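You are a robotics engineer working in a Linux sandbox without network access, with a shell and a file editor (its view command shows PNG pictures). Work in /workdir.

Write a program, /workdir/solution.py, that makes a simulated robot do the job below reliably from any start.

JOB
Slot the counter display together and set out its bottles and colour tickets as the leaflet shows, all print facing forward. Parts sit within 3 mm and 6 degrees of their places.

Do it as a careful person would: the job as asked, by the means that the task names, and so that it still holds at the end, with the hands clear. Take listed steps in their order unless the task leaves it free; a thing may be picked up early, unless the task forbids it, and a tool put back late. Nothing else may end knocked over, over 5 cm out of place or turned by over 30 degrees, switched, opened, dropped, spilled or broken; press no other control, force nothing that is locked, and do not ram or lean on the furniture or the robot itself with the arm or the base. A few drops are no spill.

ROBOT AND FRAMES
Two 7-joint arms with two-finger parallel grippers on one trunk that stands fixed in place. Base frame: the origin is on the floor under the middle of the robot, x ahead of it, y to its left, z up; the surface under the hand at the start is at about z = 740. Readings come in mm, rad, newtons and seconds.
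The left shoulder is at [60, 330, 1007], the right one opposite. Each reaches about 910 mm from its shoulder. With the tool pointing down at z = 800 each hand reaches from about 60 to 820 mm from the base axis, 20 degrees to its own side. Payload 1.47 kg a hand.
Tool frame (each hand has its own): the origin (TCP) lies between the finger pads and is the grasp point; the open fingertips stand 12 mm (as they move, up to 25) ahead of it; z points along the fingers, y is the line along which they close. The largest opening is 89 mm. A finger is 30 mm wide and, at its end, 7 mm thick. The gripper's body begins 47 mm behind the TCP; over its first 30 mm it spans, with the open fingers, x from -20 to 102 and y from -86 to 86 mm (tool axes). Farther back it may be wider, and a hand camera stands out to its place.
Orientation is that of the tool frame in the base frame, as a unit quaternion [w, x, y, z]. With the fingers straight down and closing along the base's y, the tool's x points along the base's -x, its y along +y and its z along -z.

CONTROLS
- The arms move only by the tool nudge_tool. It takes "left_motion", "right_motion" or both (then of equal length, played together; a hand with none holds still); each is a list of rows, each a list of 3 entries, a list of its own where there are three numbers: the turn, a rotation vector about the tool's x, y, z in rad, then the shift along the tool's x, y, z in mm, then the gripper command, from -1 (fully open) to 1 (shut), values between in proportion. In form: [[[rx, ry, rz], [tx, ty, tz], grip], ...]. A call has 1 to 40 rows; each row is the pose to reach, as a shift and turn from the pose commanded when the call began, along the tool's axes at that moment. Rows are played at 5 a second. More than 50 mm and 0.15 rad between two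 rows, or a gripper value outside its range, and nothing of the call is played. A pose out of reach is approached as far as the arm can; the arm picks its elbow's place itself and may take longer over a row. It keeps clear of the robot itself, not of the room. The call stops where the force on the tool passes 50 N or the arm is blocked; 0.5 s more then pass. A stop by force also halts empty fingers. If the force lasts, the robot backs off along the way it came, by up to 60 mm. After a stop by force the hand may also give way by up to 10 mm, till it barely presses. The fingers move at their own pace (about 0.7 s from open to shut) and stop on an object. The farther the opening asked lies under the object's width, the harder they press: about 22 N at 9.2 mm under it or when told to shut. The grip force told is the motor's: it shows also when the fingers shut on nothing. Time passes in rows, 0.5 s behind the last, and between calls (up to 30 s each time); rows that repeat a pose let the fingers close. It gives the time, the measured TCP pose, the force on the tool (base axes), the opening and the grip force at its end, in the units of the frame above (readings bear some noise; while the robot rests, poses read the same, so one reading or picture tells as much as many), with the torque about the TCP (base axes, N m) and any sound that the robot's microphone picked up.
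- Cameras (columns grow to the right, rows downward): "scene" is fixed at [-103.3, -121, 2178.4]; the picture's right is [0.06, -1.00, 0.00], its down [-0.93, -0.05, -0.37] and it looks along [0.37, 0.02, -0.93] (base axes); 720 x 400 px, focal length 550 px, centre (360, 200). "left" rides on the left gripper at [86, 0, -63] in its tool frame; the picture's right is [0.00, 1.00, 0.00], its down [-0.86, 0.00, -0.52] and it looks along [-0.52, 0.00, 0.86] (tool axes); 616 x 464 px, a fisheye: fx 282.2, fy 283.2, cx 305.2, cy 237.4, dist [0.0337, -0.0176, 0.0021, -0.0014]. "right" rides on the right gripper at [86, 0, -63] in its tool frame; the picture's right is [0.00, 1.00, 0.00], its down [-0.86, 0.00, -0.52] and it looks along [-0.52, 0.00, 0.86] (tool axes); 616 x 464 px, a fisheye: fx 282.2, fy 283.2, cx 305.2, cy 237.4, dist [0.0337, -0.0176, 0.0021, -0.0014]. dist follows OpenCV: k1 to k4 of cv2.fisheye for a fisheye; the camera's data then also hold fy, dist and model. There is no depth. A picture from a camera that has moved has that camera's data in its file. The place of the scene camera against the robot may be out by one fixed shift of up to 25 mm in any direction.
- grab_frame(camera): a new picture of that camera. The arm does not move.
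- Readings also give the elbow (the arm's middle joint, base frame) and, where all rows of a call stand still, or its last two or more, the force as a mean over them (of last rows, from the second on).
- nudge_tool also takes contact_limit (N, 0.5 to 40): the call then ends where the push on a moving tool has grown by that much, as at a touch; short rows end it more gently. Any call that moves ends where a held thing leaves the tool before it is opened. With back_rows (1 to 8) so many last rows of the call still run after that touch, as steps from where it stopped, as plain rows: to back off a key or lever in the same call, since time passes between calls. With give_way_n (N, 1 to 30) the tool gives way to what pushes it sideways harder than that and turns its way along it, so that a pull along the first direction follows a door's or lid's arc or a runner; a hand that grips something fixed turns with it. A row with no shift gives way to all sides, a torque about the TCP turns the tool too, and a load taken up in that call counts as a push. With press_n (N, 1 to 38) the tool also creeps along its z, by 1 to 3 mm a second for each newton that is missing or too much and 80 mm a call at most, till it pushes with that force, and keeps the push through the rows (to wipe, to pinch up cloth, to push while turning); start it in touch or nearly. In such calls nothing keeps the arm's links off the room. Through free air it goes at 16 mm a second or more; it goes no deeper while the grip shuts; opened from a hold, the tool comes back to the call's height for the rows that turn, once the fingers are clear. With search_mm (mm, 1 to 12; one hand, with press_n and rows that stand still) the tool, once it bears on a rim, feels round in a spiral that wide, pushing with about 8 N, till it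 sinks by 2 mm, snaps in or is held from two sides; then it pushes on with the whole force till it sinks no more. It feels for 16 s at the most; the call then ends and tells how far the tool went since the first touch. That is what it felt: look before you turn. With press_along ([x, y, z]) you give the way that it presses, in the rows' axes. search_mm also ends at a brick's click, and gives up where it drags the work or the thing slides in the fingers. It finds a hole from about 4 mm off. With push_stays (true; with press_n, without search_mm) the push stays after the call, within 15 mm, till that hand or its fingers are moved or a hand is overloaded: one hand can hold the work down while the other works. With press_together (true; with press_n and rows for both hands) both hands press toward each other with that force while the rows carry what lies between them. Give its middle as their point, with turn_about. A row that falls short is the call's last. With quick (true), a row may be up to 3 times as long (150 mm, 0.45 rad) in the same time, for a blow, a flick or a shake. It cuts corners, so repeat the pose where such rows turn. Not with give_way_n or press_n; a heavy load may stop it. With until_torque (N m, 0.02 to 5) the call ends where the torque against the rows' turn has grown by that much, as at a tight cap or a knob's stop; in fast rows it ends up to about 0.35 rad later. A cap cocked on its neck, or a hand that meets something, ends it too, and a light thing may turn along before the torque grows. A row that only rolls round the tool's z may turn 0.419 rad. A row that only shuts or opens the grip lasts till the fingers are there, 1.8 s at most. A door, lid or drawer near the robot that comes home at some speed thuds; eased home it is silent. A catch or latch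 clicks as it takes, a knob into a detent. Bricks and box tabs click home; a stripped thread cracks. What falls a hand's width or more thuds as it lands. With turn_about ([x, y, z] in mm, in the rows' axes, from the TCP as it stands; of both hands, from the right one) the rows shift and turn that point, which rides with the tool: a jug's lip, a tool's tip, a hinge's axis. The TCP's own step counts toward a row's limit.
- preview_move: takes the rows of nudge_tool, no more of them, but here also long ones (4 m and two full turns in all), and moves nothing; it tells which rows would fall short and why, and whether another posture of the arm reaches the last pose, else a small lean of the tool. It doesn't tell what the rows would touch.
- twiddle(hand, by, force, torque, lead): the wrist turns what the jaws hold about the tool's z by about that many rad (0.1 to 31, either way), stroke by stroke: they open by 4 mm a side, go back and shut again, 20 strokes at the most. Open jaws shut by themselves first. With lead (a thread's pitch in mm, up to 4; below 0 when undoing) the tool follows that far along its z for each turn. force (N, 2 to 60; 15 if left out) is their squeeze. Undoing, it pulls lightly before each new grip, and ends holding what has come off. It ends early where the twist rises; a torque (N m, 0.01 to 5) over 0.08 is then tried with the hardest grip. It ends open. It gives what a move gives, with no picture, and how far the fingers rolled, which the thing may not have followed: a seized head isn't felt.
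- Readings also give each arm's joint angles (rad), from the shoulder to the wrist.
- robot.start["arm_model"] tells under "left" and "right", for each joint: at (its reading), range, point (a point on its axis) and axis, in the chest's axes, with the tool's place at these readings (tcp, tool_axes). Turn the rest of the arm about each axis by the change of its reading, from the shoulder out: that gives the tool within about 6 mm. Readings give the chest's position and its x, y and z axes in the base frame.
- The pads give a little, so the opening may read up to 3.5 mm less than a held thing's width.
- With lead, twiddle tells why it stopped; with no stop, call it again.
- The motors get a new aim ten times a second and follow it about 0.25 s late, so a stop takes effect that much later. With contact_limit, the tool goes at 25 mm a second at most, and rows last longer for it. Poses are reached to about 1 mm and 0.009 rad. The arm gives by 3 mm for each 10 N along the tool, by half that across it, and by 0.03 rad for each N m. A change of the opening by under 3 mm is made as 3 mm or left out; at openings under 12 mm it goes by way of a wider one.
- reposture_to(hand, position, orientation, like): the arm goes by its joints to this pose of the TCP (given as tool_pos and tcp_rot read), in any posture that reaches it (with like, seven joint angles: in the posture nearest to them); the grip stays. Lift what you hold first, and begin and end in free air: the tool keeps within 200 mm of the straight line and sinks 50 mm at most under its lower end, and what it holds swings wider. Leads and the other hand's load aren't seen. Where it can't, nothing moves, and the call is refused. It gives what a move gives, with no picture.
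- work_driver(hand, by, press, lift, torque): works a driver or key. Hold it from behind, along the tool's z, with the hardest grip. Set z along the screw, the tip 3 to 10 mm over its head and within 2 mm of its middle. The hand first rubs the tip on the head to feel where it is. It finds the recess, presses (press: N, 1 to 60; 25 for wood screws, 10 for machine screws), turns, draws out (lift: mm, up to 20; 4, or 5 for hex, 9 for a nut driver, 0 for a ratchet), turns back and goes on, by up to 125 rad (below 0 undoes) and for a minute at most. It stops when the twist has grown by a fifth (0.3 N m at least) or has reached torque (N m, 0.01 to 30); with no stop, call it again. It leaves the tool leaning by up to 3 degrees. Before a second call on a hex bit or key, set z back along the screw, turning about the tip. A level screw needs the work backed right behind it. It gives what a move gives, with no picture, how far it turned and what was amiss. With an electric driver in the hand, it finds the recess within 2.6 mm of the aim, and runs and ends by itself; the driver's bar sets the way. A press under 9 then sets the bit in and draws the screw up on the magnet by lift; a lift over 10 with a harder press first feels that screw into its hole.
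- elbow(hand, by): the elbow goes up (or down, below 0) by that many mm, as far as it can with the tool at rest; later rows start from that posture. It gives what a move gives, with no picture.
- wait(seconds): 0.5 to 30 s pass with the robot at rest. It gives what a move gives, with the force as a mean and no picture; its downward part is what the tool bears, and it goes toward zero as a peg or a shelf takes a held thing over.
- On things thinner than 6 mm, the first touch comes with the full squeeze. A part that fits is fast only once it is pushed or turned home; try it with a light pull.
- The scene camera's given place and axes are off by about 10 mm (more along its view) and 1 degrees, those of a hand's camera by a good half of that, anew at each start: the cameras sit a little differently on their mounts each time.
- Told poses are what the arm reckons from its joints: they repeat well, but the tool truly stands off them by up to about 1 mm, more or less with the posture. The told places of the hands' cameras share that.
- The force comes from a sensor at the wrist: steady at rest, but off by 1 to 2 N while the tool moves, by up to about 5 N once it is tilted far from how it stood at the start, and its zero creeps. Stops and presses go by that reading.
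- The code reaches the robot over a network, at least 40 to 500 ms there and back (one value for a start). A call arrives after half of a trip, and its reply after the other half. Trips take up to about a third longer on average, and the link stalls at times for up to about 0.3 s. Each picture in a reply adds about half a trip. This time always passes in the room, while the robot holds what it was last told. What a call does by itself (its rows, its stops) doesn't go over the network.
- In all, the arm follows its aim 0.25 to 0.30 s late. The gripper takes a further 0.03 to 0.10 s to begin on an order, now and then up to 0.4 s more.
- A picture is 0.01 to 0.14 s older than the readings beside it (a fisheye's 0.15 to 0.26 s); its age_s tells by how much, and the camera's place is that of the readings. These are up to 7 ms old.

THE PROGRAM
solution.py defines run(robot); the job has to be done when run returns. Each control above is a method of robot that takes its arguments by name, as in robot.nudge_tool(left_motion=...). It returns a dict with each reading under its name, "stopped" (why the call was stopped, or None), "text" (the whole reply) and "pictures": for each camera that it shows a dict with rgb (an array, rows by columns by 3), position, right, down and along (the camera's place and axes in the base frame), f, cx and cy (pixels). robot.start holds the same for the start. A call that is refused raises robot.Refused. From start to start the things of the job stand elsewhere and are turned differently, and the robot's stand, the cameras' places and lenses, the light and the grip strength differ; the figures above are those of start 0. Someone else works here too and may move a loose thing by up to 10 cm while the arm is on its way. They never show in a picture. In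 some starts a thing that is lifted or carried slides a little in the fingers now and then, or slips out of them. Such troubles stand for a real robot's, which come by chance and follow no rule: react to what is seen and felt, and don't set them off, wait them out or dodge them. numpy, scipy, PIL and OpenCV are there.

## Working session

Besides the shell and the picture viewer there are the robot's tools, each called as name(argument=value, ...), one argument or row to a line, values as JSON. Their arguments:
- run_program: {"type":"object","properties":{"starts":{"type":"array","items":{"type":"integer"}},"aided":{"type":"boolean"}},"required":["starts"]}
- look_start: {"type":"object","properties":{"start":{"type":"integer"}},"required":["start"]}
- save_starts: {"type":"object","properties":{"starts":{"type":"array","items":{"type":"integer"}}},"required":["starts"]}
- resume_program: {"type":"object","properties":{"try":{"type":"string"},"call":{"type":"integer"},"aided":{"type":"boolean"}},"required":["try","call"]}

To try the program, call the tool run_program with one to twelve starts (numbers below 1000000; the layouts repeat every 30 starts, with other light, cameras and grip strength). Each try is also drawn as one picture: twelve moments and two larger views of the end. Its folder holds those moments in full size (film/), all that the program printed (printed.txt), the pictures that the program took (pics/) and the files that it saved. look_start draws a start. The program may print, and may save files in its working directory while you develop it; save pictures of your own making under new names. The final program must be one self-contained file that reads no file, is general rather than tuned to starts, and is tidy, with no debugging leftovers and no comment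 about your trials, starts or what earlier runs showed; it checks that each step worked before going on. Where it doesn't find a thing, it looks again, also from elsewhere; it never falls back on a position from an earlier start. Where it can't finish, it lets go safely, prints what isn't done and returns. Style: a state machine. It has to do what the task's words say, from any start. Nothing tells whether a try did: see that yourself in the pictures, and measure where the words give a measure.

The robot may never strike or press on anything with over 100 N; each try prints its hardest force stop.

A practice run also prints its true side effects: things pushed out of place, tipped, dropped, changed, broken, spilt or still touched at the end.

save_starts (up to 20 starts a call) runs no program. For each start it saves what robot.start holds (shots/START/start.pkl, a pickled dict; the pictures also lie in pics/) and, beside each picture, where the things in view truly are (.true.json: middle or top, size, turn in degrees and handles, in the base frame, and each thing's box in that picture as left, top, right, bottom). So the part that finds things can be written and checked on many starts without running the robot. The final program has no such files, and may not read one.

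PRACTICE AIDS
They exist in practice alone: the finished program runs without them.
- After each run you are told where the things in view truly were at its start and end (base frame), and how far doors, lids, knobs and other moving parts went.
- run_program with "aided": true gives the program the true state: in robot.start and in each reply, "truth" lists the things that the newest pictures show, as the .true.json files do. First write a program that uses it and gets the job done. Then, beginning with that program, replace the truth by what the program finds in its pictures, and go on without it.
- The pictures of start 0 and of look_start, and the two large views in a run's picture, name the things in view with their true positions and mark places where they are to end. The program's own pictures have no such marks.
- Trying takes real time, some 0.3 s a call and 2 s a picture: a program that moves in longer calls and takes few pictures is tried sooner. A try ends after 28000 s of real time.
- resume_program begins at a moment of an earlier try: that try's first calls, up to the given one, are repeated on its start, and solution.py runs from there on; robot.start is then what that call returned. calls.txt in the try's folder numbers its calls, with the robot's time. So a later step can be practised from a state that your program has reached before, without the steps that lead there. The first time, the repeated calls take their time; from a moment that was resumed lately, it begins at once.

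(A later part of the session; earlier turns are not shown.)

```bash
cd /workdir; cat src/a_geometry.py
```

```text
"""Builds the counter display and sets out its bottles and tickets, in the leaflet's order.

The hand cameras are calibrated on the display's base. Every part is found by fitting its outline
to pictures, carried by one hand while the other watches, felt into its place and checked again.
Lengths are in mm, poses are 4 x 4 matrices, and a part's origin is the middle of its foot.
"""
import functools
import itertools

import cv2
import numpy as np
from scipy.ndimage import distance_transform_edt
from scipy.spatial.transform import Rotation


# ---------------------------------------------------------------- poses and boxes

UP = np.array([0., 0, 1])


def frame(place=(0, 0, 0), axes=np.eye(3)):
    pose = np.eye(4)
    pose[:3, :3], pose[:3, 3] = axes, place
    return pose


def shift(x, y, z):
    return frame((x, y, z))


def turn(axis, degrees):
    a, b = {'x': (1, 2), 'y': (2, 0), 'z': (0, 1)}[axis]
    pose = np.eye(4)
    pose[a, a] = pose[b, b] = np.cos(np.radians(degrees))
    pose[b, a] = np.sin(np.radians(degrees))
    pose[a, b] = -pose[b, a]
    return pose


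def inverse(pose):
    return np.linalg.inv(pose)


def carried(pose, points):
    return np.asarray(points, float) @ pose[:3, :3].T + pose[:3, 3]


def screw(step):
    """The pose for a shift and a rotation vector."""
    return frame(step[:3], Rotation.from_rotvec(step[3:]).as_matrix())


def unscrew(pose):
    return np.r_[pose[:3, 3], Rotation.from_matrix(pose[:3, :3]).as_rotvec()]


def apart(a, b):
    """Distance and angle (degrees) between two poses."""
    cosine = ((a[:3, :3] * b[:3, :3]).sum() - 1) / 2
    return np.linalg.norm(a[:3, 3] - b[:3, 3]), np.degrees(np.arccos(np.clip(cosine, -1, 1)))


def raised(pose, height, way=UP):
    return frame(way * height) @ pose


def backed(pose, distance):
    return pose @ shift(0, 0, -distance)


def heading(pose):
    """Turn about the vertical in degrees, told by the pose's y axis."""
    return np.degrees(np.arctan2(-pose[0, 1], pose[1, 1]))


def wrapped(degrees):
    return (degrees + 180) % 360 - 180


def unit(vectors):
    return vectors / (np.linalg.norm(vectors, axis=-1, keepdims=True) + 1e-9)


def dot(a, b):
    return (a * b).sum(-1, keepdims=True)


def square_to(axis, vectors):
    """The direction of what is left of the vectors without their part along the axis."""
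    return unit(vectors - axis * dot(vectors, axis))


def ramp(value, zero, one):
    return np.clip((value - zero) / (one - zero), 0, 1)


SIDES = np.array([frame(axes=axes) for axes in Rotation.create_group('O').as_matrix().round()])


def blocks(*spans):
    """Boxes from (x0, x1, y0, y1, z0, z1); each is five rows: middle, three axes, half sizes."""
    spans = np.array(spans, float).reshape(-1, 3, 2)
    boxes = np.zeros((len(spans), 5, 3))
    boxes[:, 0], boxes[:, 1:4], boxes[:, 4] = spans.mean(2), np.eye(3), abs(spans[..., 1] - spans[..., 0]) / 2
    return boxes


def bar(start, end, side, width, depth):
    """A box round a line, with its width toward side; it overhangs both ends by half its depth."""
    along = unit(end - start)
    side = square_to(along, side)
    half = np.linalg.norm(end - start) / 2 + depth / 2, width / 2, depth / 2
    return np.array([[(start + end) / 2, along, side, np.cross(along, side), half]])


def placed(pose, boxes):
    moved = boxes.copy()
    moved[:, :4] = boxes[:, :4] @ pose[:3, :3].T
    moved[:, 0] += pose[:3, 3]
    return moved


def grown(boxes, by):
    larger = boxes.copy()
    larger[:, 4] = np.maximum(boxes[:, 4] + by, .1)
    return larger


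def joined(*groups):
    return np.concatenate([np.zeros((0, 5, 3)), *groups])


def extents(boxes):
    return (abs(boxes[:, 1:4]) * boxes[:, 4, :, None]).sum(1)


def inside(points, boxes):
    local = np.einsum('pbk,bik->pbi', points[:, None] - boxes[:, 0], boxes[:, 1:4])
    return (abs(local) <= boxes[:, 4]).all(2).any(1)


def clearance(these, those, enough=30.):
    """A lower bound of the gap between two sets of boxes, by separating axes."""
    rough = abs(these[:, None, 0] - those[:, 0]) - extents(these)[:, None] - extents(those)
    i, j = np.nonzero(rough.max(2) < enough)
    if not len(i):
        return enough
    a, b = these[i], those[j]
    axes = np.concatenate([a[:, 1:4], b[:, 1:4], unit(np.cross(a[:, 1:4, None], b[:, None, 1:4])).reshape(-1, 9, 3)], 1)
    gap = abs(axes @ (a[:, 0] - b[:, 0])[..., None])
    for box in (a, b):
        gap -= abs(axes @ box[:, 1:4].transpose(0, 2, 1)) @ box[:, 4, :, None]
    return min(enough, float(gap.max(1).min()))


def hidden(eye, points, boxes):
    """Which of the points have a box between them and the eye."""
    covered = np.zeros(len(points), bool)
    offset, rays = boxes[:, 0] - eye, points - eye
    distance, radius = np.linalg.norm(offset, axis=1), np.linalg.norm(boxes[:, 4], axis=1)
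    cone = np.where(distance > radius, np.sqrt(np.maximum(distance ** 2 - radius ** 2, 0)), -np.inf)
    i, j = np.nonzero(unit(rays) @ offset.T >= cone)
    origin = np.einsum('bik,bk->bi', boxes[:, 1:4], -offset)[j]
    ray = np.einsum('nik,nk->ni', boxes[j, 1:4], rays[i]) + 1e-9
    near, far = (-np.sign(ray) * boxes[j, 4] - origin) / ray, (np.sign(ray) * boxes[j, 4] - origin) / ray
    covered[i[np.maximum(near.max(1), 0) < np.minimum(far.min(1), 1)]] = True
    return covered


# ---------------------------------------------------------------- the kit

class Shape:
    """Boxes that stand for a part's body, and wires that give its outline from any side.

    A wire is a point of an edge, its direction, the normals of the faces beside it, the radius it
    is rounded with, and the part's colour there.
    """

    def __init__(self, boxes, wires, slack=.3):
        self.boxes, self.core = boxes, grown(boxes, -slack)
        self.points, self.along, self.one, self.other, self.radius, self.colours = map(np.array, zip(*wires))
        self.height = (boxes[:, 0, 2] + extents(boxes)[:, 2]).max()
        self.middle = np.average(boxes[:, 0], axis=0, weights=boxes[:, 4].prod(1))
        self.weight = 8e-5 * boxes[:, 4].prod(1).sum()
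        self.half = (abs(boxes[:, 0] - (0, 0, self.height / 2)) + extents(boxes)).max(0)

    def outline(self, eye, some=slice(None)):
        """Outline points, outward normals, and which of them count for an eye in the part's frame."""
        one, other = self.one[some], self.other[some]
        normal = unit(np.cross(self.along[some], self.points[some] - eye[..., None, :]))
        normal *= np.where((normal * (one + other)).sum(-1) < 0, -1, 1)[..., None]
        counts = ((normal * one).sum(-1) >= -.01) & ((normal * other).sum(-1) >= -.01)
        return self.points[some] + normal * self.radius[some, None], normal, counts


def spread(half, pitch):
    count = max(1, round(2 * half / pitch))
    return (np.arange(count) + .5) / count * 2 * half - half


def box_wires(boxes, colour, pitch, margin=0.):
    wires, axes = [], np.eye(3)
    for box, k, s, t in itertools.product(boxes, range(3), (-1, 1), (-1, 1)):
        one, other = s * axes[k - 1], t * axes[k - 2]
        if box[4, k] > margin + 1:
            points = box[0] + (one + other) * box[4] + spread(box[4, k] - margin, pitch)[:, None] * axes[k]
            buried = inside(points + .2 * (one - other), boxes) | inside(points + .2 * (other - one), boxes)
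            wires += [(point, axes[k], one, other, 0, colour) for point in points[~buried]]
    return wires


def slot_wires(middle, half, colour):
    wires, axes = [], np.eye(3)
    for k, s in itertools.product(range(2), (-1, 1)):
        out = s * axes[k]
        wires += [(middle - out * half[k] + t * axes[1 - k], axes[1 - k], out, out, 0, colour)
                  for t in spread(half[1 - k] - .5, 6)]
    return wires


def compass(count):
    """Level directions all round, each with the one square to it."""
    return [turn('z', 360 * k / count)[:3, :2].T for k in range(count)]


def ring_wires(radius, height, rounding, up, colour):
    return [(out * (radius - rounding) + [0, 0, height - up * rounding], along, out, (0, 0, up), rounding, colour)
            for out, along in compass(28)]


SIDE, COLUMNS = 112., (78., 26., -26., -78.)
PANEL_X, TICKET_X, MARK_X, TICKET_DEPTH = 9., -84., -90.5, 12.
MAT_Z, TABLE_Z = -18., -26.
CAP_RADIUS, CAP_HEIGHT, POCKET_DEPTH = 13.2, 18.5, 8.
POCKET_RADIUS = {'cream': 17., 'gold': 19.5}
ORDER = ('amber', 'blue', 'white', 'black')


def base_shape(columns=COLUMNS):
    boxes = blocks((-95, 95, -132, 132, MAT_Z, 0))
    wires = [w for w in box_wires(boxes, 'white', 8) if w[0][2] == 0]
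    for y in (SIDE, -SIDE):
        wires += slot_wires(np.array([PANEL_X, y, 0]), (45.4, 3.4), 'white')
    for y in columns:
        wires += slot_wires(np.array([TICKET_X, y, 0]), (2, 17.5), 'white')
    return Shape(boxes, wires)


def panel_shape():
    steps = [(-80, 46), (-72.4, 30), (-67.6, 46), (-44.5, 64), (-30.5, 46), (-22.9, 30), (-18.1, 46), (-8, 82),
             (15.5, 100), (29.5, 82), (37.1, 66), (41.9, 82), (53, 142), (64.1, 113), (68.9, 142), (80, 0)]
    boxes = blocks((-45, 45, -3, 3, 0, 12), *[(a, b, -3, 3, 12, top) for (a, top), (b, _) in zip(steps, steps[1:])])
    return Shape(boxes, box_wires(boxes, 'teal', 6))


def strip_shape(height, colour):
    ends = [(-2, 2, s * a, s * b, foot, height) for s in (-1, 1) for a, b, foot in ((108.5, 115.5, 16), (115.5, 124, 0))]
    boxes = blocks((-2, 2, -108.5, 108.5, 0, height), *ends)
    return Shape(boxes, box_wires(boxes, colour, 6))


def tier_shape(colour):
    boxes = blocks((-25, 25, -124, 124, 0, 12))
    slots = [w for y in (SIDE, -SIDE) for z in (0, 12) for w in slot_wires(np.array([0, y, z]), (7.4, 3.4), colour)]
    pockets = [((0, y, 12) - out * POCKET_RADIUS[colour], along, out, out, 0, colour)
               for y in COLUMNS for out, along in compass(14)]
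    return Shape(boxes, box_wires(boxes, colour, 8) + slots + pockets)


def bottle_shape(radius, height, colour):
    cap, neck, none = 'black' if colour == 'black' else 'white', height - CAP_HEIGHT, np.zeros(3)
    wires = (ring_wires(radius, 0, 4, -1, colour) + ring_wires(radius, neck - 2, 7, 1, colour)
             + ring_wires(CAP_RADIUS, neck, .5, -1, cap) + ring_wires(CAP_RADIUS, height, 1, 1, cap))
    for s in (-1, 1):
        wires += [((0, 0, z), (0, 0, s), none, none, radius, colour) for z in np.arange(6, neck - 9, 5)]
        wires += [((0, 0, z), (0, 0, s), none, none, CAP_RADIUS, cap) for z in np.arange(neck + 2, height - 1, 3)]
    slabs = blocks(*[(-.92 * r, .92 * r, -.53 * r, .53 * r, foot, top)
                     for r, foot, top in ((radius, 0, neck - 4), (CAP_RADIUS, neck - 4, height))])
    return Shape(joined(*[placed(turn('z', angle), slabs) for angle in (0, 60, 120)]), wires, slack=2.5)


def ticket_shape(colour):
    boxes = blocks((-1.5, 1.5, -17, 17, 0, 32))
    return Shape(boxes, box_wires(boxes, colour, 2.5, margin=2.5))


# The work place, from the base's top as it is first found: where the holders are, and what must not be touched.
PANEL_HOLDERS = [shift(19.5, y, MAT_Z) for y in (-170, -216)]
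STRIP_HOLDERS = [shift(x, 290, MAT_Z) for x in (-18.4, 19.6, 57.6, 95.6)]
TICKET_HOLDERS = [shift(-160.4, y, MAT_Z) for y in (96, 32, -32, -96)]
DISPLAY = blocks((-95, 95, -132, 132, 0, 250))
MAT = blocks((-224, 123, -440, 432, TABLE_Z, MAT_Z))
TABLE = blocks((-247, 450, -678, 680, TABLE_Z - 30, TABLE_Z))
WALL = blocks((-1200, 700, -900, -692, -700, 900))
LEAFLET = placed(shift(145, -390, TABLE_Z) @ turn('y', 30), blocks((-5, 90, -275, 275, 0, 310)))
CLOTH = blocks((110, 400, 380, 680, TABLE_Z, 60))
HOLDERS = joined(
    *[placed(at, blocks((x - 8, x + 8, s * 3.5, s * 9.5, 0, 10))) for at in PANEL_HOLDERS for x in (-32, 32) for s in (-1, 1)],
    *[placed(at, blocks((s * 2.5, s * 8.5, y - 8, y + 8, 0, 10))) for at in STRIP_HOLDERS for y in (-80, 80) for s in (-1, 1)],
    *[placed(at, blocks((s * 2, s * 8, -13, 13, 0, 10))) for at in TICKET_HOLDERS for s in (-1, 1)])


class Thing:
    """A part: its pose (None while it is not found), and where it stands in the job.

    A part is vouched for when it has been missed, and then found again in the same place.
    It is astray from when it is found as it fell until it has been set down again.
    lettering is the height, half length and half size of the line printed on its front.
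    """

    def __init__(self, name, kind, shape, colour, diameter=0., lettering=None):
        self.name, self.kind, self.shape, self.colour, self.diameter = name, kind, shape, colour, diameter
        self.lettering, self.pose, self.last_pose = lettering, None, None
        self.done, self.given_up, self.vouched, self.astray = False, False, False, False

    def lose(self):
        self.pose, self.last_pose, self.done, self.astray = None, self.pose, False, False

    def last_place(self):
        return carried(self.last_pose, self.shape.middle)

    def lies(self):
        return self.pose[2, 2] < .7

    def boxes(self):
        return placed(self.pose, self.shape.boxes)

    def middle(self):
        return carried(self.pose, self.shape.middle)

    def turned(self, *turns):
        """Its pose after each of the turns about its own centre."""
        centre = shift(0, 0, self.shape.height / 2)
        return [self.pose @ centre @ rotation @ inverse(centre) for rotation in turns]
```

```bash
cd /workdir; cat src/b_vision.py
```

```text
# ---------------------------------------------------------------- pictures

# Hue, its spread (degrees), and the least saturation of each colour.
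HUES = {'teal': (177, 22, .25), 'green': (135, 30, .13), 'pink': (350, 20, .14), 'gold': (40, 13, .4),
        'cream': (45, 20, .1), 'amber': (15, 14, .4), 'blue': (230, 16, .38)}
VIEW_DOUBT = np.array([.45, .45, .45, .0013, .0013, .0013])
MOUNT_DOUBT = np.array([6, 6, 6, .012, .012, .012])


class Camera:
    """What is learnt about a hand camera: how it sits on its mount, and its colour cast."""

    def __init__(self, picture):
        self.mount = np.eye(4)
        self.balance_on(picture)

    def balance_on(self, picture):
        pixels = picture['rgb'].reshape(-1, 3)[::7].astype(float)
        pixels = pixels[(pixels.max(1) < 250) & (pixels.min(1) > .6 * pixels.max(1))]
        light = pixels[pixels.sum(1) > np.percentile(pixels.sum(1), 80)]
        cast = np.median(light / light.mean(1, keepdims=True), axis=0)
        self.balance = (np.array([1.02, 1.005, .975]) / cast).astype(np.float32)


class View:
    """A fisheye picture, with the robot's parts that stood in the way when it was taken."""

    def __init__(self, picture, camera, robot_boxes):
        u, _, v = np.linalg.svd(np.array([picture['right'], picture['down'], picture['along']], float).T)
        self.told, self.camera = frame(picture['position'], u @ v), camera
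        self.robot_boxes = np.array([box for box in robot_boxes if not inside(self.told[None, :3, 3], grown(box[None], 10))[0]])
        self.focal, self.centre = np.array([picture['f'], picture['fy']]), np.array([picture['cx'], picture['cy']])
        self.lens, self.error = picture['dist'], np.eye(4)
        rgb = cv2.GaussianBlur(picture['rgb'].astype(np.float32), (0, 0), .7)
        clipped = ramp(rgb, 232, 250)
        rgb *= camera.balance
        rgb += (rgb.max(2, keepdims=True) - rgb) * clipped
        self.rgb, self.matches = rgb / np.float32(np.percentile(rgb[::4, ::4].mean(2), 92)), {}
        self.glare = clipped.max(2)

    @property
    def pose(self):
        return self.told @ self.camera.mount @ self.error

    def project(self, points):
        local = carried(inverse(self.pose), points)
        radius = np.hypot(local[..., 0], local[..., 1]) + 1e-9
        angle = np.arctan2(radius, local[..., 2])
        square, k = np.minimum(angle, 1.4) ** 2, self.lens
        bent = angle * (1 + square * (k[0] + square * (k[1] + square * (k[2] + square * k[3]))))
        return local[..., :2] * (bent / radius)[..., None] * self.focal + self.centre

    def shows(self, pixels):
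        size = np.array(self.rgb.shape[1::-1])
        return ((pixels > 5) & (pixels < size - 6)).all(-1) & (np.linalg.norm(pixels - self.centre, axis=-1) < 300)

    def match(self, colour):
        """How well each pixel agrees with a colour, from 0 to 1."""
        if colour not in self.matches:
            hue, saturation, value = cv2.split(cv2.cvtColor(self.rgb, cv2.COLOR_RGB2HSV))
            if colour == 'white':
                match = ramp(saturation, .32, .2) * ramp(value, .15, .3)
                match *= ramp((self.rgb[..., 2] - self.rgb[..., 0]) / (value + .01), .13, .06)
            elif colour == 'black':
                match = ramp(value, .42, .22) * ramp(saturation * value, .09, .05)
            else:
                middle, width, least = HUES[colour]
                match = ramp(abs(wrapped(hue - middle)), 1.4 * width, .8 * width) * ramp(saturation, .7 * least, 1.2 * least)
                match *= ramp(saturation * value, .015, .035)
                if colour == 'cream':
                    match = np.maximum(match * ramp(value, .25, .4), .7 * self.glare) * ramp(saturation, .55, .42)
            self.matches[colour] = match.astype(np.float32)
        return self.matches[colour]

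    def matching(self, colours, pixels):
        """Agreement at pixels whose first index runs along colours."""
        result = np.zeros(pixels.shape[:-1], np.float32)
        for colour in set(colours):
            result[colours == colour] = sample(self.match(colour), pixels[colours == colour])
        return result


def sample(image, pixels):
    flat = pixels.reshape(-1, 2).astype(np.float32)
    padded = np.zeros((len(flat) // 1024 + 1, 1024, 2), np.float32)
    padded.reshape(-1, 2)[:len(flat)] = flat
    values = cv2.remap(image, padded, None, cv2.INTER_LINEAR)
    return values.reshape(-1, *image.shape[2:])[:len(flat)].reshape(pixels.shape[:-1] + image.shape[2:])


def contrast(one, other):
    return np.linalg.norm(one - other, axis=-1) / (.35 + (one + other).mean(-1) / 2)


def visible(view, thing, others):
    """The outline of a thing as far as a view can show it: wires, points, normals."""
    eye = view.pose[:3, 3]
    points, normals, counts = thing.shape.outline(carried(inverse(thing.pose), eye))
    points, normals = carried(thing.pose, points), normals @ thing.pose[:3, :3].T
    wires = np.nonzero(counts & view.shows(view.project(points)))[0]
    points, normals = points[wires], normals[wires]
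    free = ~hidden(eye, points, joined(placed(thing.pose, thing.shape.core), grown(view.robot_boxes, 1.5)))
    forward = points + 2 * unit(eye - points)
    free &= ~hidden(eye, forward, others) & ~hidden(eye, forward - 1.5 * normals, others)
    return wires[free], points[free], normals[free]


def trace(view, thing, others, reach):
    """Looks for the thing's edge across its expected outline, up to reach steps either way.

    A step is a pixel, or more where the thing is near or round. Edges that have the thing's colour
    inside are preferred, but others count too, since glossy faces mirror what is near them.
    """
    wires, points, normals = visible(view, thing, others)
    pixels, colours, radius = view.project(points), thing.shape.colours[wires], thing.shape.radius[wires, None]
    per_mm = (view.project(points + .1 * normals) - pixels) / .1
    size = np.clip(np.linalg.norm(per_mm, axis=1, keepdims=True) * np.where(radius > 3, .9, .45), 1, 2.2)
    across, steps = unit(per_mm), np.arange(-reach - 3, reach + 3.1, .5)
    line = pixels[:, None] + steps[:, None] * (across * size)[:, None]
    rgb, match = sample(view.rgb, line), view.matching(colours, line)
    deep = view.matching(colours, view.project(points - np.minimum(radius, 8) * normals))[:, None] * (radius > 3)

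    def part(values, offset):
        return values[:, 6 + offset:len(steps) - 6 + offset]

    below, here, above = (np.linalg.norm(part(rgb, k + 1) - part(rgb, k - 1), axis=-1) for k in (-1, 0, 1))
    within, without = np.maximum(part(match, -3) + part(match, -5), 1.2 * deep) / 2, (part(match, 3) + part(match, 5)) / 2
    strength = contrast(part(rgb, -3), part(rgb, 3))
    worth = (here >= below) & (here > above) & (strength > np.where(within > .35, .06, .1))
    merit = worth * np.maximum(within * (1 - .75 * without), .15) * strength / (strength + .25) * np.exp(-.5 * (steps[6:-6] / reach) ** 2)
    rows, best = np.arange(len(wires)), merit.argmax(1)
    a, b, c = below[rows, best], here[rows, best], above[rows, best]
    offset = steps[6 + best] + .25 * np.clip((c - a) / (2 * b - a - c + 1e-9), -1, 1)
    found, trust = merit[rows, best] > 0, np.where(within[rows, best] > .35, 1, .5)
    edges = carried(inverse(thing.pose), points), normals, pixels + offset[:, None] * across * size, across / size, trust
    return len(wires), *(values[found] for values in edges)


def fit(views, doubts, surroundings, reaches=(6, 4, 2.5, 2), pivots=None, mounts=False):
    """Moves things so that their outlines agree with the views.

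    doubts gives for each thing how far it may be off (three shifts, three turns) about its pivot,
    which is its own pose unless pivots names another. surroundings(thing) gives what may hide it.
    With mounts the cameras' seats are fitted too. Returns, for each thing, how many points of its
    outline were found, and how many should be visible.
    """
    things, cameras = list(doubts), list(dict.fromkeys(view.camera for view in views)) if mounts else []
    slot = {item: slice(6 * k, 6 * k + 6) for k, item in enumerate([*things, *views, *cameras])}
    doubt = np.concatenate([*[doubts[thing] for thing in things], *[VIEW_DOUBT] * len(views), *[MOUNT_DOUBT] * len(cameras)])
    pivot = {thing: screw(unscrew((pivots or {}).get(thing, thing.pose))) for thing in things}
    rest = {thing: screw(unscrew(inverse(pivot[thing]) @ thing.pose)) for thing in things}
    seats, state = {camera: camera.mount for camera in cameras}, np.zeros(len(doubt))
    for view in views:
        view.error = np.eye(4)

    def leverage(pose, points, slopes):
        return np.hstack([slopes @ pose[:3, :3], np.cross(points - pose[:3, 3], slopes) @ pose[:3, :3]])

    for reach in reaches:
        traces = {}
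        for thing in things:
            others = surroundings(thing)
            traces.update({(thing, view): trace(view, thing, others, reach) for view in views})
        for width in (.6 * reach, .35 * reach, .2 * reach, .2 * reach):
            matrix, pull, hits = np.diag(doubt ** -2.), -state / doubt ** 2, dict.fromkeys(things, 0)
            for (thing, view), (_, local, normals, seen, across, trust) in traces.items():
                points = carried(thing.pose, local)
                pixels = view.project(points)
                miss = ((seen - pixels) * across).sum(1)
                slopes = normals * ((view.project(points + .1 * normals) - pixels) * across).sum(1, keepdims=True) / .1
                rows = np.zeros((len(points), len(doubt)))
                rows[:, slot[thing]] = leverage(pivot[thing] @ screw(state[slot[thing]]), points, slopes)
                rows[:, slot[view]] = -leverage(view.pose, points, slopes)
                if mounts:
                    rows[:, slot[view.camera]] = rows[:, slot[view]]
                weights = trust / (1 + (miss / width) ** 2) / max(1, reach / 2.5) ** 2
                matrix += rows.T @ (rows * weights[:, None])
                pull += rows.T @ (miss * weights)
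                hits[thing] += trust[abs(miss) < 1.1].sum()
            state += np.linalg.solve(matrix, pull)
            for thing in things:
                thing.pose = pivot[thing] @ screw(state[slot[thing]]) @ rest[thing]
            for view in views:
                view.error = screw(state[slot[view]])
            for camera in cameras:
                camera.mount = seats[camera] @ screw(state[slot[camera]])
    return {thing: (hits[thing], sum(traces[thing, view][0] for view in views)) for thing in things}


def share_of(hits, count):
    """The share of an outline that was found, marked down where little of it shows."""
    return hits / (count + 8)


def sweep(views, thing, poses, depth, others, count=150):
    """Scores many poses of a thing: its colour depth mm inside the outline, and a change across it."""
    shape, axes, places = thing.shape, poses[:, :3, :3], poses[:, None, :3, 3]
    some = np.random.default_rng(0).permutation(len(shape.points))[:count]
    gained, asked = np.zeros(len(poses)), np.zeros(len(poses))
    for view in views:
        eye = view.pose[:3, 3]
        points, normals, counts = shape.outline(((eye - places) @ axes)[:, 0], some)
        points, normals = points @ axes.transpose(0, 2, 1) + places, normals @ axes.transpose(0, 2, 1)
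        which, wires = np.nonzero(counts)
        points, normals = points[which, wires], normals[which, wires]
        inner, outer = view.project(points - depth * normals), view.project(points + depth * normals)
        free = view.shows(inner) & view.shows(outer)
        cells, back = np.unique(np.round(points[free] / 8).astype(np.int64) @ [1, 1 << 12, 1 << 24], True, True)[1:]
        probes = points[free][cells]
        free[free] = ~hidden(eye, probes + 12 * unit(eye - probes), joined(others, view.robot_boxes))[back]
        which, colours, inner, outer = which[free], shape.colours[some][wires[free]], inner[free], outer[free]
        change = contrast(sample(view.rgb, inner), sample(view.rgb, outer))
        score = view.matching(colours, inner) * (1 - .3 * view.matching(colours, outer)) * change / (change + .1)
        gained += np.bincount(which, score, len(poses))
        asked += np.bincount(which, minlength=len(poses))
    return gained / (asked + .15 * asked.max() + 1)


def tinted(views, colour, points):
    """Which points show the colour, with some edge near by, in most of the views that reach them."""
    agree, shown = np.zeros(len(points)), np.zeros(len(points))
    for view in views:
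        pixels = view.project(points)
        free = view.shows(pixels) & ~hidden(view.pose[:3, 3], points, view.robot_boxes)
        edges = cv2.morphologyEx(view.rgb.mean(2), cv2.MORPH_GRADIENT, np.ones((3, 3))) > .06
        likely = cv2.dilate(view.match(colour), np.ones((5, 5))) * cv2.dilate(edges.astype(np.uint8), np.ones((61, 61)))
        agree += free * sample(likely, pixels)
        shown += free
    return agree > .55 * np.maximum(shown, 1)


def likeliest(views, thing, poses, depth, others, count):
    """The best few of the poses, no two alike."""
    scores = np.concatenate([np.zeros(0)] + [sweep(views, thing, poses[k:k + 3000], depth, others)
                                             for k in range(0, len(poses), 3000)])
    middles, best = poses[:, :3, :3] @ thing.shape.middle + poses[:, :3, 3], []
    while len(best) < count and len(scores) and scores.max() > .12:
        k = scores.argmax()
        best.append(poses[k])
        alike = (np.linalg.norm(middles - middles[k], axis=1) < 4 * depth) & ((poses * poses[k])[:, :3, :3].sum((1, 2)) > 2.5)
        scores[alike] = 0
    return best


def lattice(origin, xs, ys, attitudes=(np.eye(4),)):
    """Every attitude at every point of a grid in the x-y plane of origin."""
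    poses = np.tile(np.array(attitudes)[:, None], (1, len(xs) * len(ys), 1, 1))
    poses[..., :2, 3] += np.array(np.meshgrid(xs, ys)).reshape(2, -1).T
    return origin @ poses.reshape(-1, 4, 4)


def around(half, step):
    return np.arange(-half, half + step / 2, step)


# ---------------------------------------------------------------- fallen parts

def hull(views, colour, points, screens):
    """Which points show the colour, or glare next to it, in nearly all the views that see them; and how far from its rim."""
    shown, within = np.zeros((len(views), len(points)), bool), np.zeros((len(views), len(points)), np.float32)
    for k, view in enumerate(views):
        pixels, match = view.project(points), view.match(colour)
        match = np.maximum(match, view.glare * (cv2.dilate(match, np.ones((25, 25))) > .6))
        patch = cv2.erode(cv2.dilate(match, np.ones((7, 7))), np.ones((5, 5))) > .4
        scale = np.linalg.norm(points - view.pose[:3, 3], axis=1) / view.focal[0]
        shown[k], within[k] = view.shows(pixels), sample(distance_transform_edt(patch).astype(np.float32), pixels) * scale
    likely = np.nonzero((within * shown > .3).sum(0) >= 2)[0]
    for some, (k, view) in itertools.product(np.array_split(likely, 1 + len(likely) // 8000), enumerate(views)):
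        shown[k, some] &= ~hidden(view.pose[:3, 3], points[some], joined(screens, view.robot_boxes))
    agree = (within * shown > .3).sum(0)
    return agree >= np.maximum(2, .7 * shown.sum(0)), (np.minimum(within, 40) * shown).sum(0) / np.maximum(agree, 1)


def bred(poses, scores, count, shape, size, chance):
    """The best few poses, no two alike, each with a dozen more that lie about size from it."""
    poses = poses[np.argsort(-scores)[:40 * count]]
    features = np.hstack([poses[:, :3, :3] @ shape.middle + poses[:, :3, 3], poses[:, :3, 1:3].reshape(-1, 6) * shape.half.max() / 1.5])
    poses = poses[np.sort(np.unique(np.round(features / (3 * size)), axis=0, return_index=True)[1])[:count]]
    parents = np.repeat(poses, 12, 0)
    steps = chance.normal(0, size, (len(parents), 6)) * chance.choice((.3, 1, 1, 2.5), (len(parents), 1))
    levers = np.maximum(np.roll(shape.half, 1), np.roll(shape.half, 2))
    offspring = parents.copy()
    offspring[:, :3, :3] = parents[:, :3, :3] @ Rotation.from_rotvec(1.5 * steps[:, 3:] / levers).as_matrix()
    offspring[:, :3, 3] += (parents - offspring)[:, :3, :3] @ shape.middle + steps[:, :3]
    return np.concatenate([poses, offspring])


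def homed(views, thing, poses, others, count):
    """The best few poses near the given ones, by a random search that narrows down."""
    chance = np.random.default_rng(0)
    for depth, kept in ((5, 300), (4, 200), (3, 120), (2.5, 80), (2, 60)):
        scores = np.concatenate([sweep(views, thing, poses[k:k + 3000], depth, others, 60) for k in range(0, len(poses), 3000)])
        poses = bred(poses, scores, min(kept, 20 + len(poses) // 20), thing.shape, depth / 2, chance)
    return likeliest(views, thing, poses, 2, others, count)


def tumbled(views, thing, floor, span, screens, barred):
    """Poses of any attitude, within span of a point of the floor, in which the thing would fill what shows its colour."""
    chance, shape, step, count = np.random.default_rng(0), thing.shape, 4., 200000
    size = np.array([2 * (span + shape.half.max()), 2 * (span + shape.half.max()), 260]) // step
    corner, cells = floor - size * step * (.5, .5, 0), np.indices(size.astype(int)).reshape(3, -1).T
    filled, within = hull(views, thing.colour, corner + step * cells, screens)
    filled[filled] = ~inside(corner + step * cells[filled], barred)
    middles = (corner + step * cells)[filled]
    middles = middles[np.linalg.norm((middles - floor)[:, :2], axis=1) < span]
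    if len(middles) < 10:
        return np.zeros((0, 4, 4))
    distances = np.minimum(step * distance_transform_edt(~filled.reshape(size.astype(int))), 25)
    distances += .5 * np.maximum(within * filled - 2 * shape.half.min() - 2, 0).reshape(distances.shape)
    body = chance.permutation(shape.points[shape.colours == thing.colour])[:40]

    def filling(poses):
        points = body @ poses[:, :3, :3].transpose(0, 2, 1) + poses[:, None, :3, 3] - corner
        index = np.clip(np.round(points / step), 0, size - 1).astype(int)
        return np.minimum(points[..., 2].min(1), 0) - distances[index[..., 0], index[..., 1], index[..., 2]].mean(1)

    odds = (abs(SIDES[:, 2, :3]) @ shape.half) ** -.7
    odds[SIDES[:, 2, 2] > .5] = odds.max()
    tilts = Rotation.from_rotvec(chance.normal(0, 1, (count, 3)) * chance.choice((.01, .15, .5), (count, 1)))
    poses = SIDES[chance.choice(len(SIDES), count, p=odds / odds.sum())]
    poses[:, :3, :3] = (tilts * Rotation.from_rotvec(chance.uniform(0, 7, (count, 1)) * (0, 0, 1))).as_matrix() @ poses[:, :3, :3]
    poses[:, :3, 3] = chance.choice(middles, count)
    poses[:, :3, 3] += chance.uniform(-2, 2, (count, 3)) - poses[:, :3, :3] @ shape.middle
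    for size_of_step, kept in ((6, 3000), (4, 3000), (3, 3000), (2, 3000), (1.5, 600)):
        scores = np.concatenate([filling(poses[k:k + 20000]) for k in range(0, len(poses), 20000)])
        poses = bred(poses, scores, kept, shape, size_of_step, chance)
    return poses


def lettering(views, thing, pose, others):
    """How plainly the views show print where the thing would have it at this pose; None if they do not see that face."""
    height, half, size = thing.lettering
    across, heights = np.meshgrid(around(half, 1), height + size * np.array([-1.8, 1.8, -.5, 0, .5]))
    points, plain = carried(pose, np.stack([0 * across - thing.shape.half[0], across, heights], -1)), []
    for view in views:
        eye, pixels = view.pose[:3, 3], view.project(points)
        covered = hidden(eye, points.reshape(-1, 3), joined(others, grown(view.robot_boxes, 2))).reshape(5, -1)
        free = (view.shows(pixels) & ~covered).all(0)
        if unit(points.mean((0, 1)) - eye) @ pose[:3, 0] > .4 and free.mean() > .35:
            grey = sample(view.rgb.mean(2), pixels[:, free])
            marks = abs(grey[2:] - np.clip(grey[2:], grey[:2].min(0), grey[:2].max(0)))
            plain.append(marks.mean() / (.05 + grey.mean()))
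    return np.mean(plain) if plain else None
```

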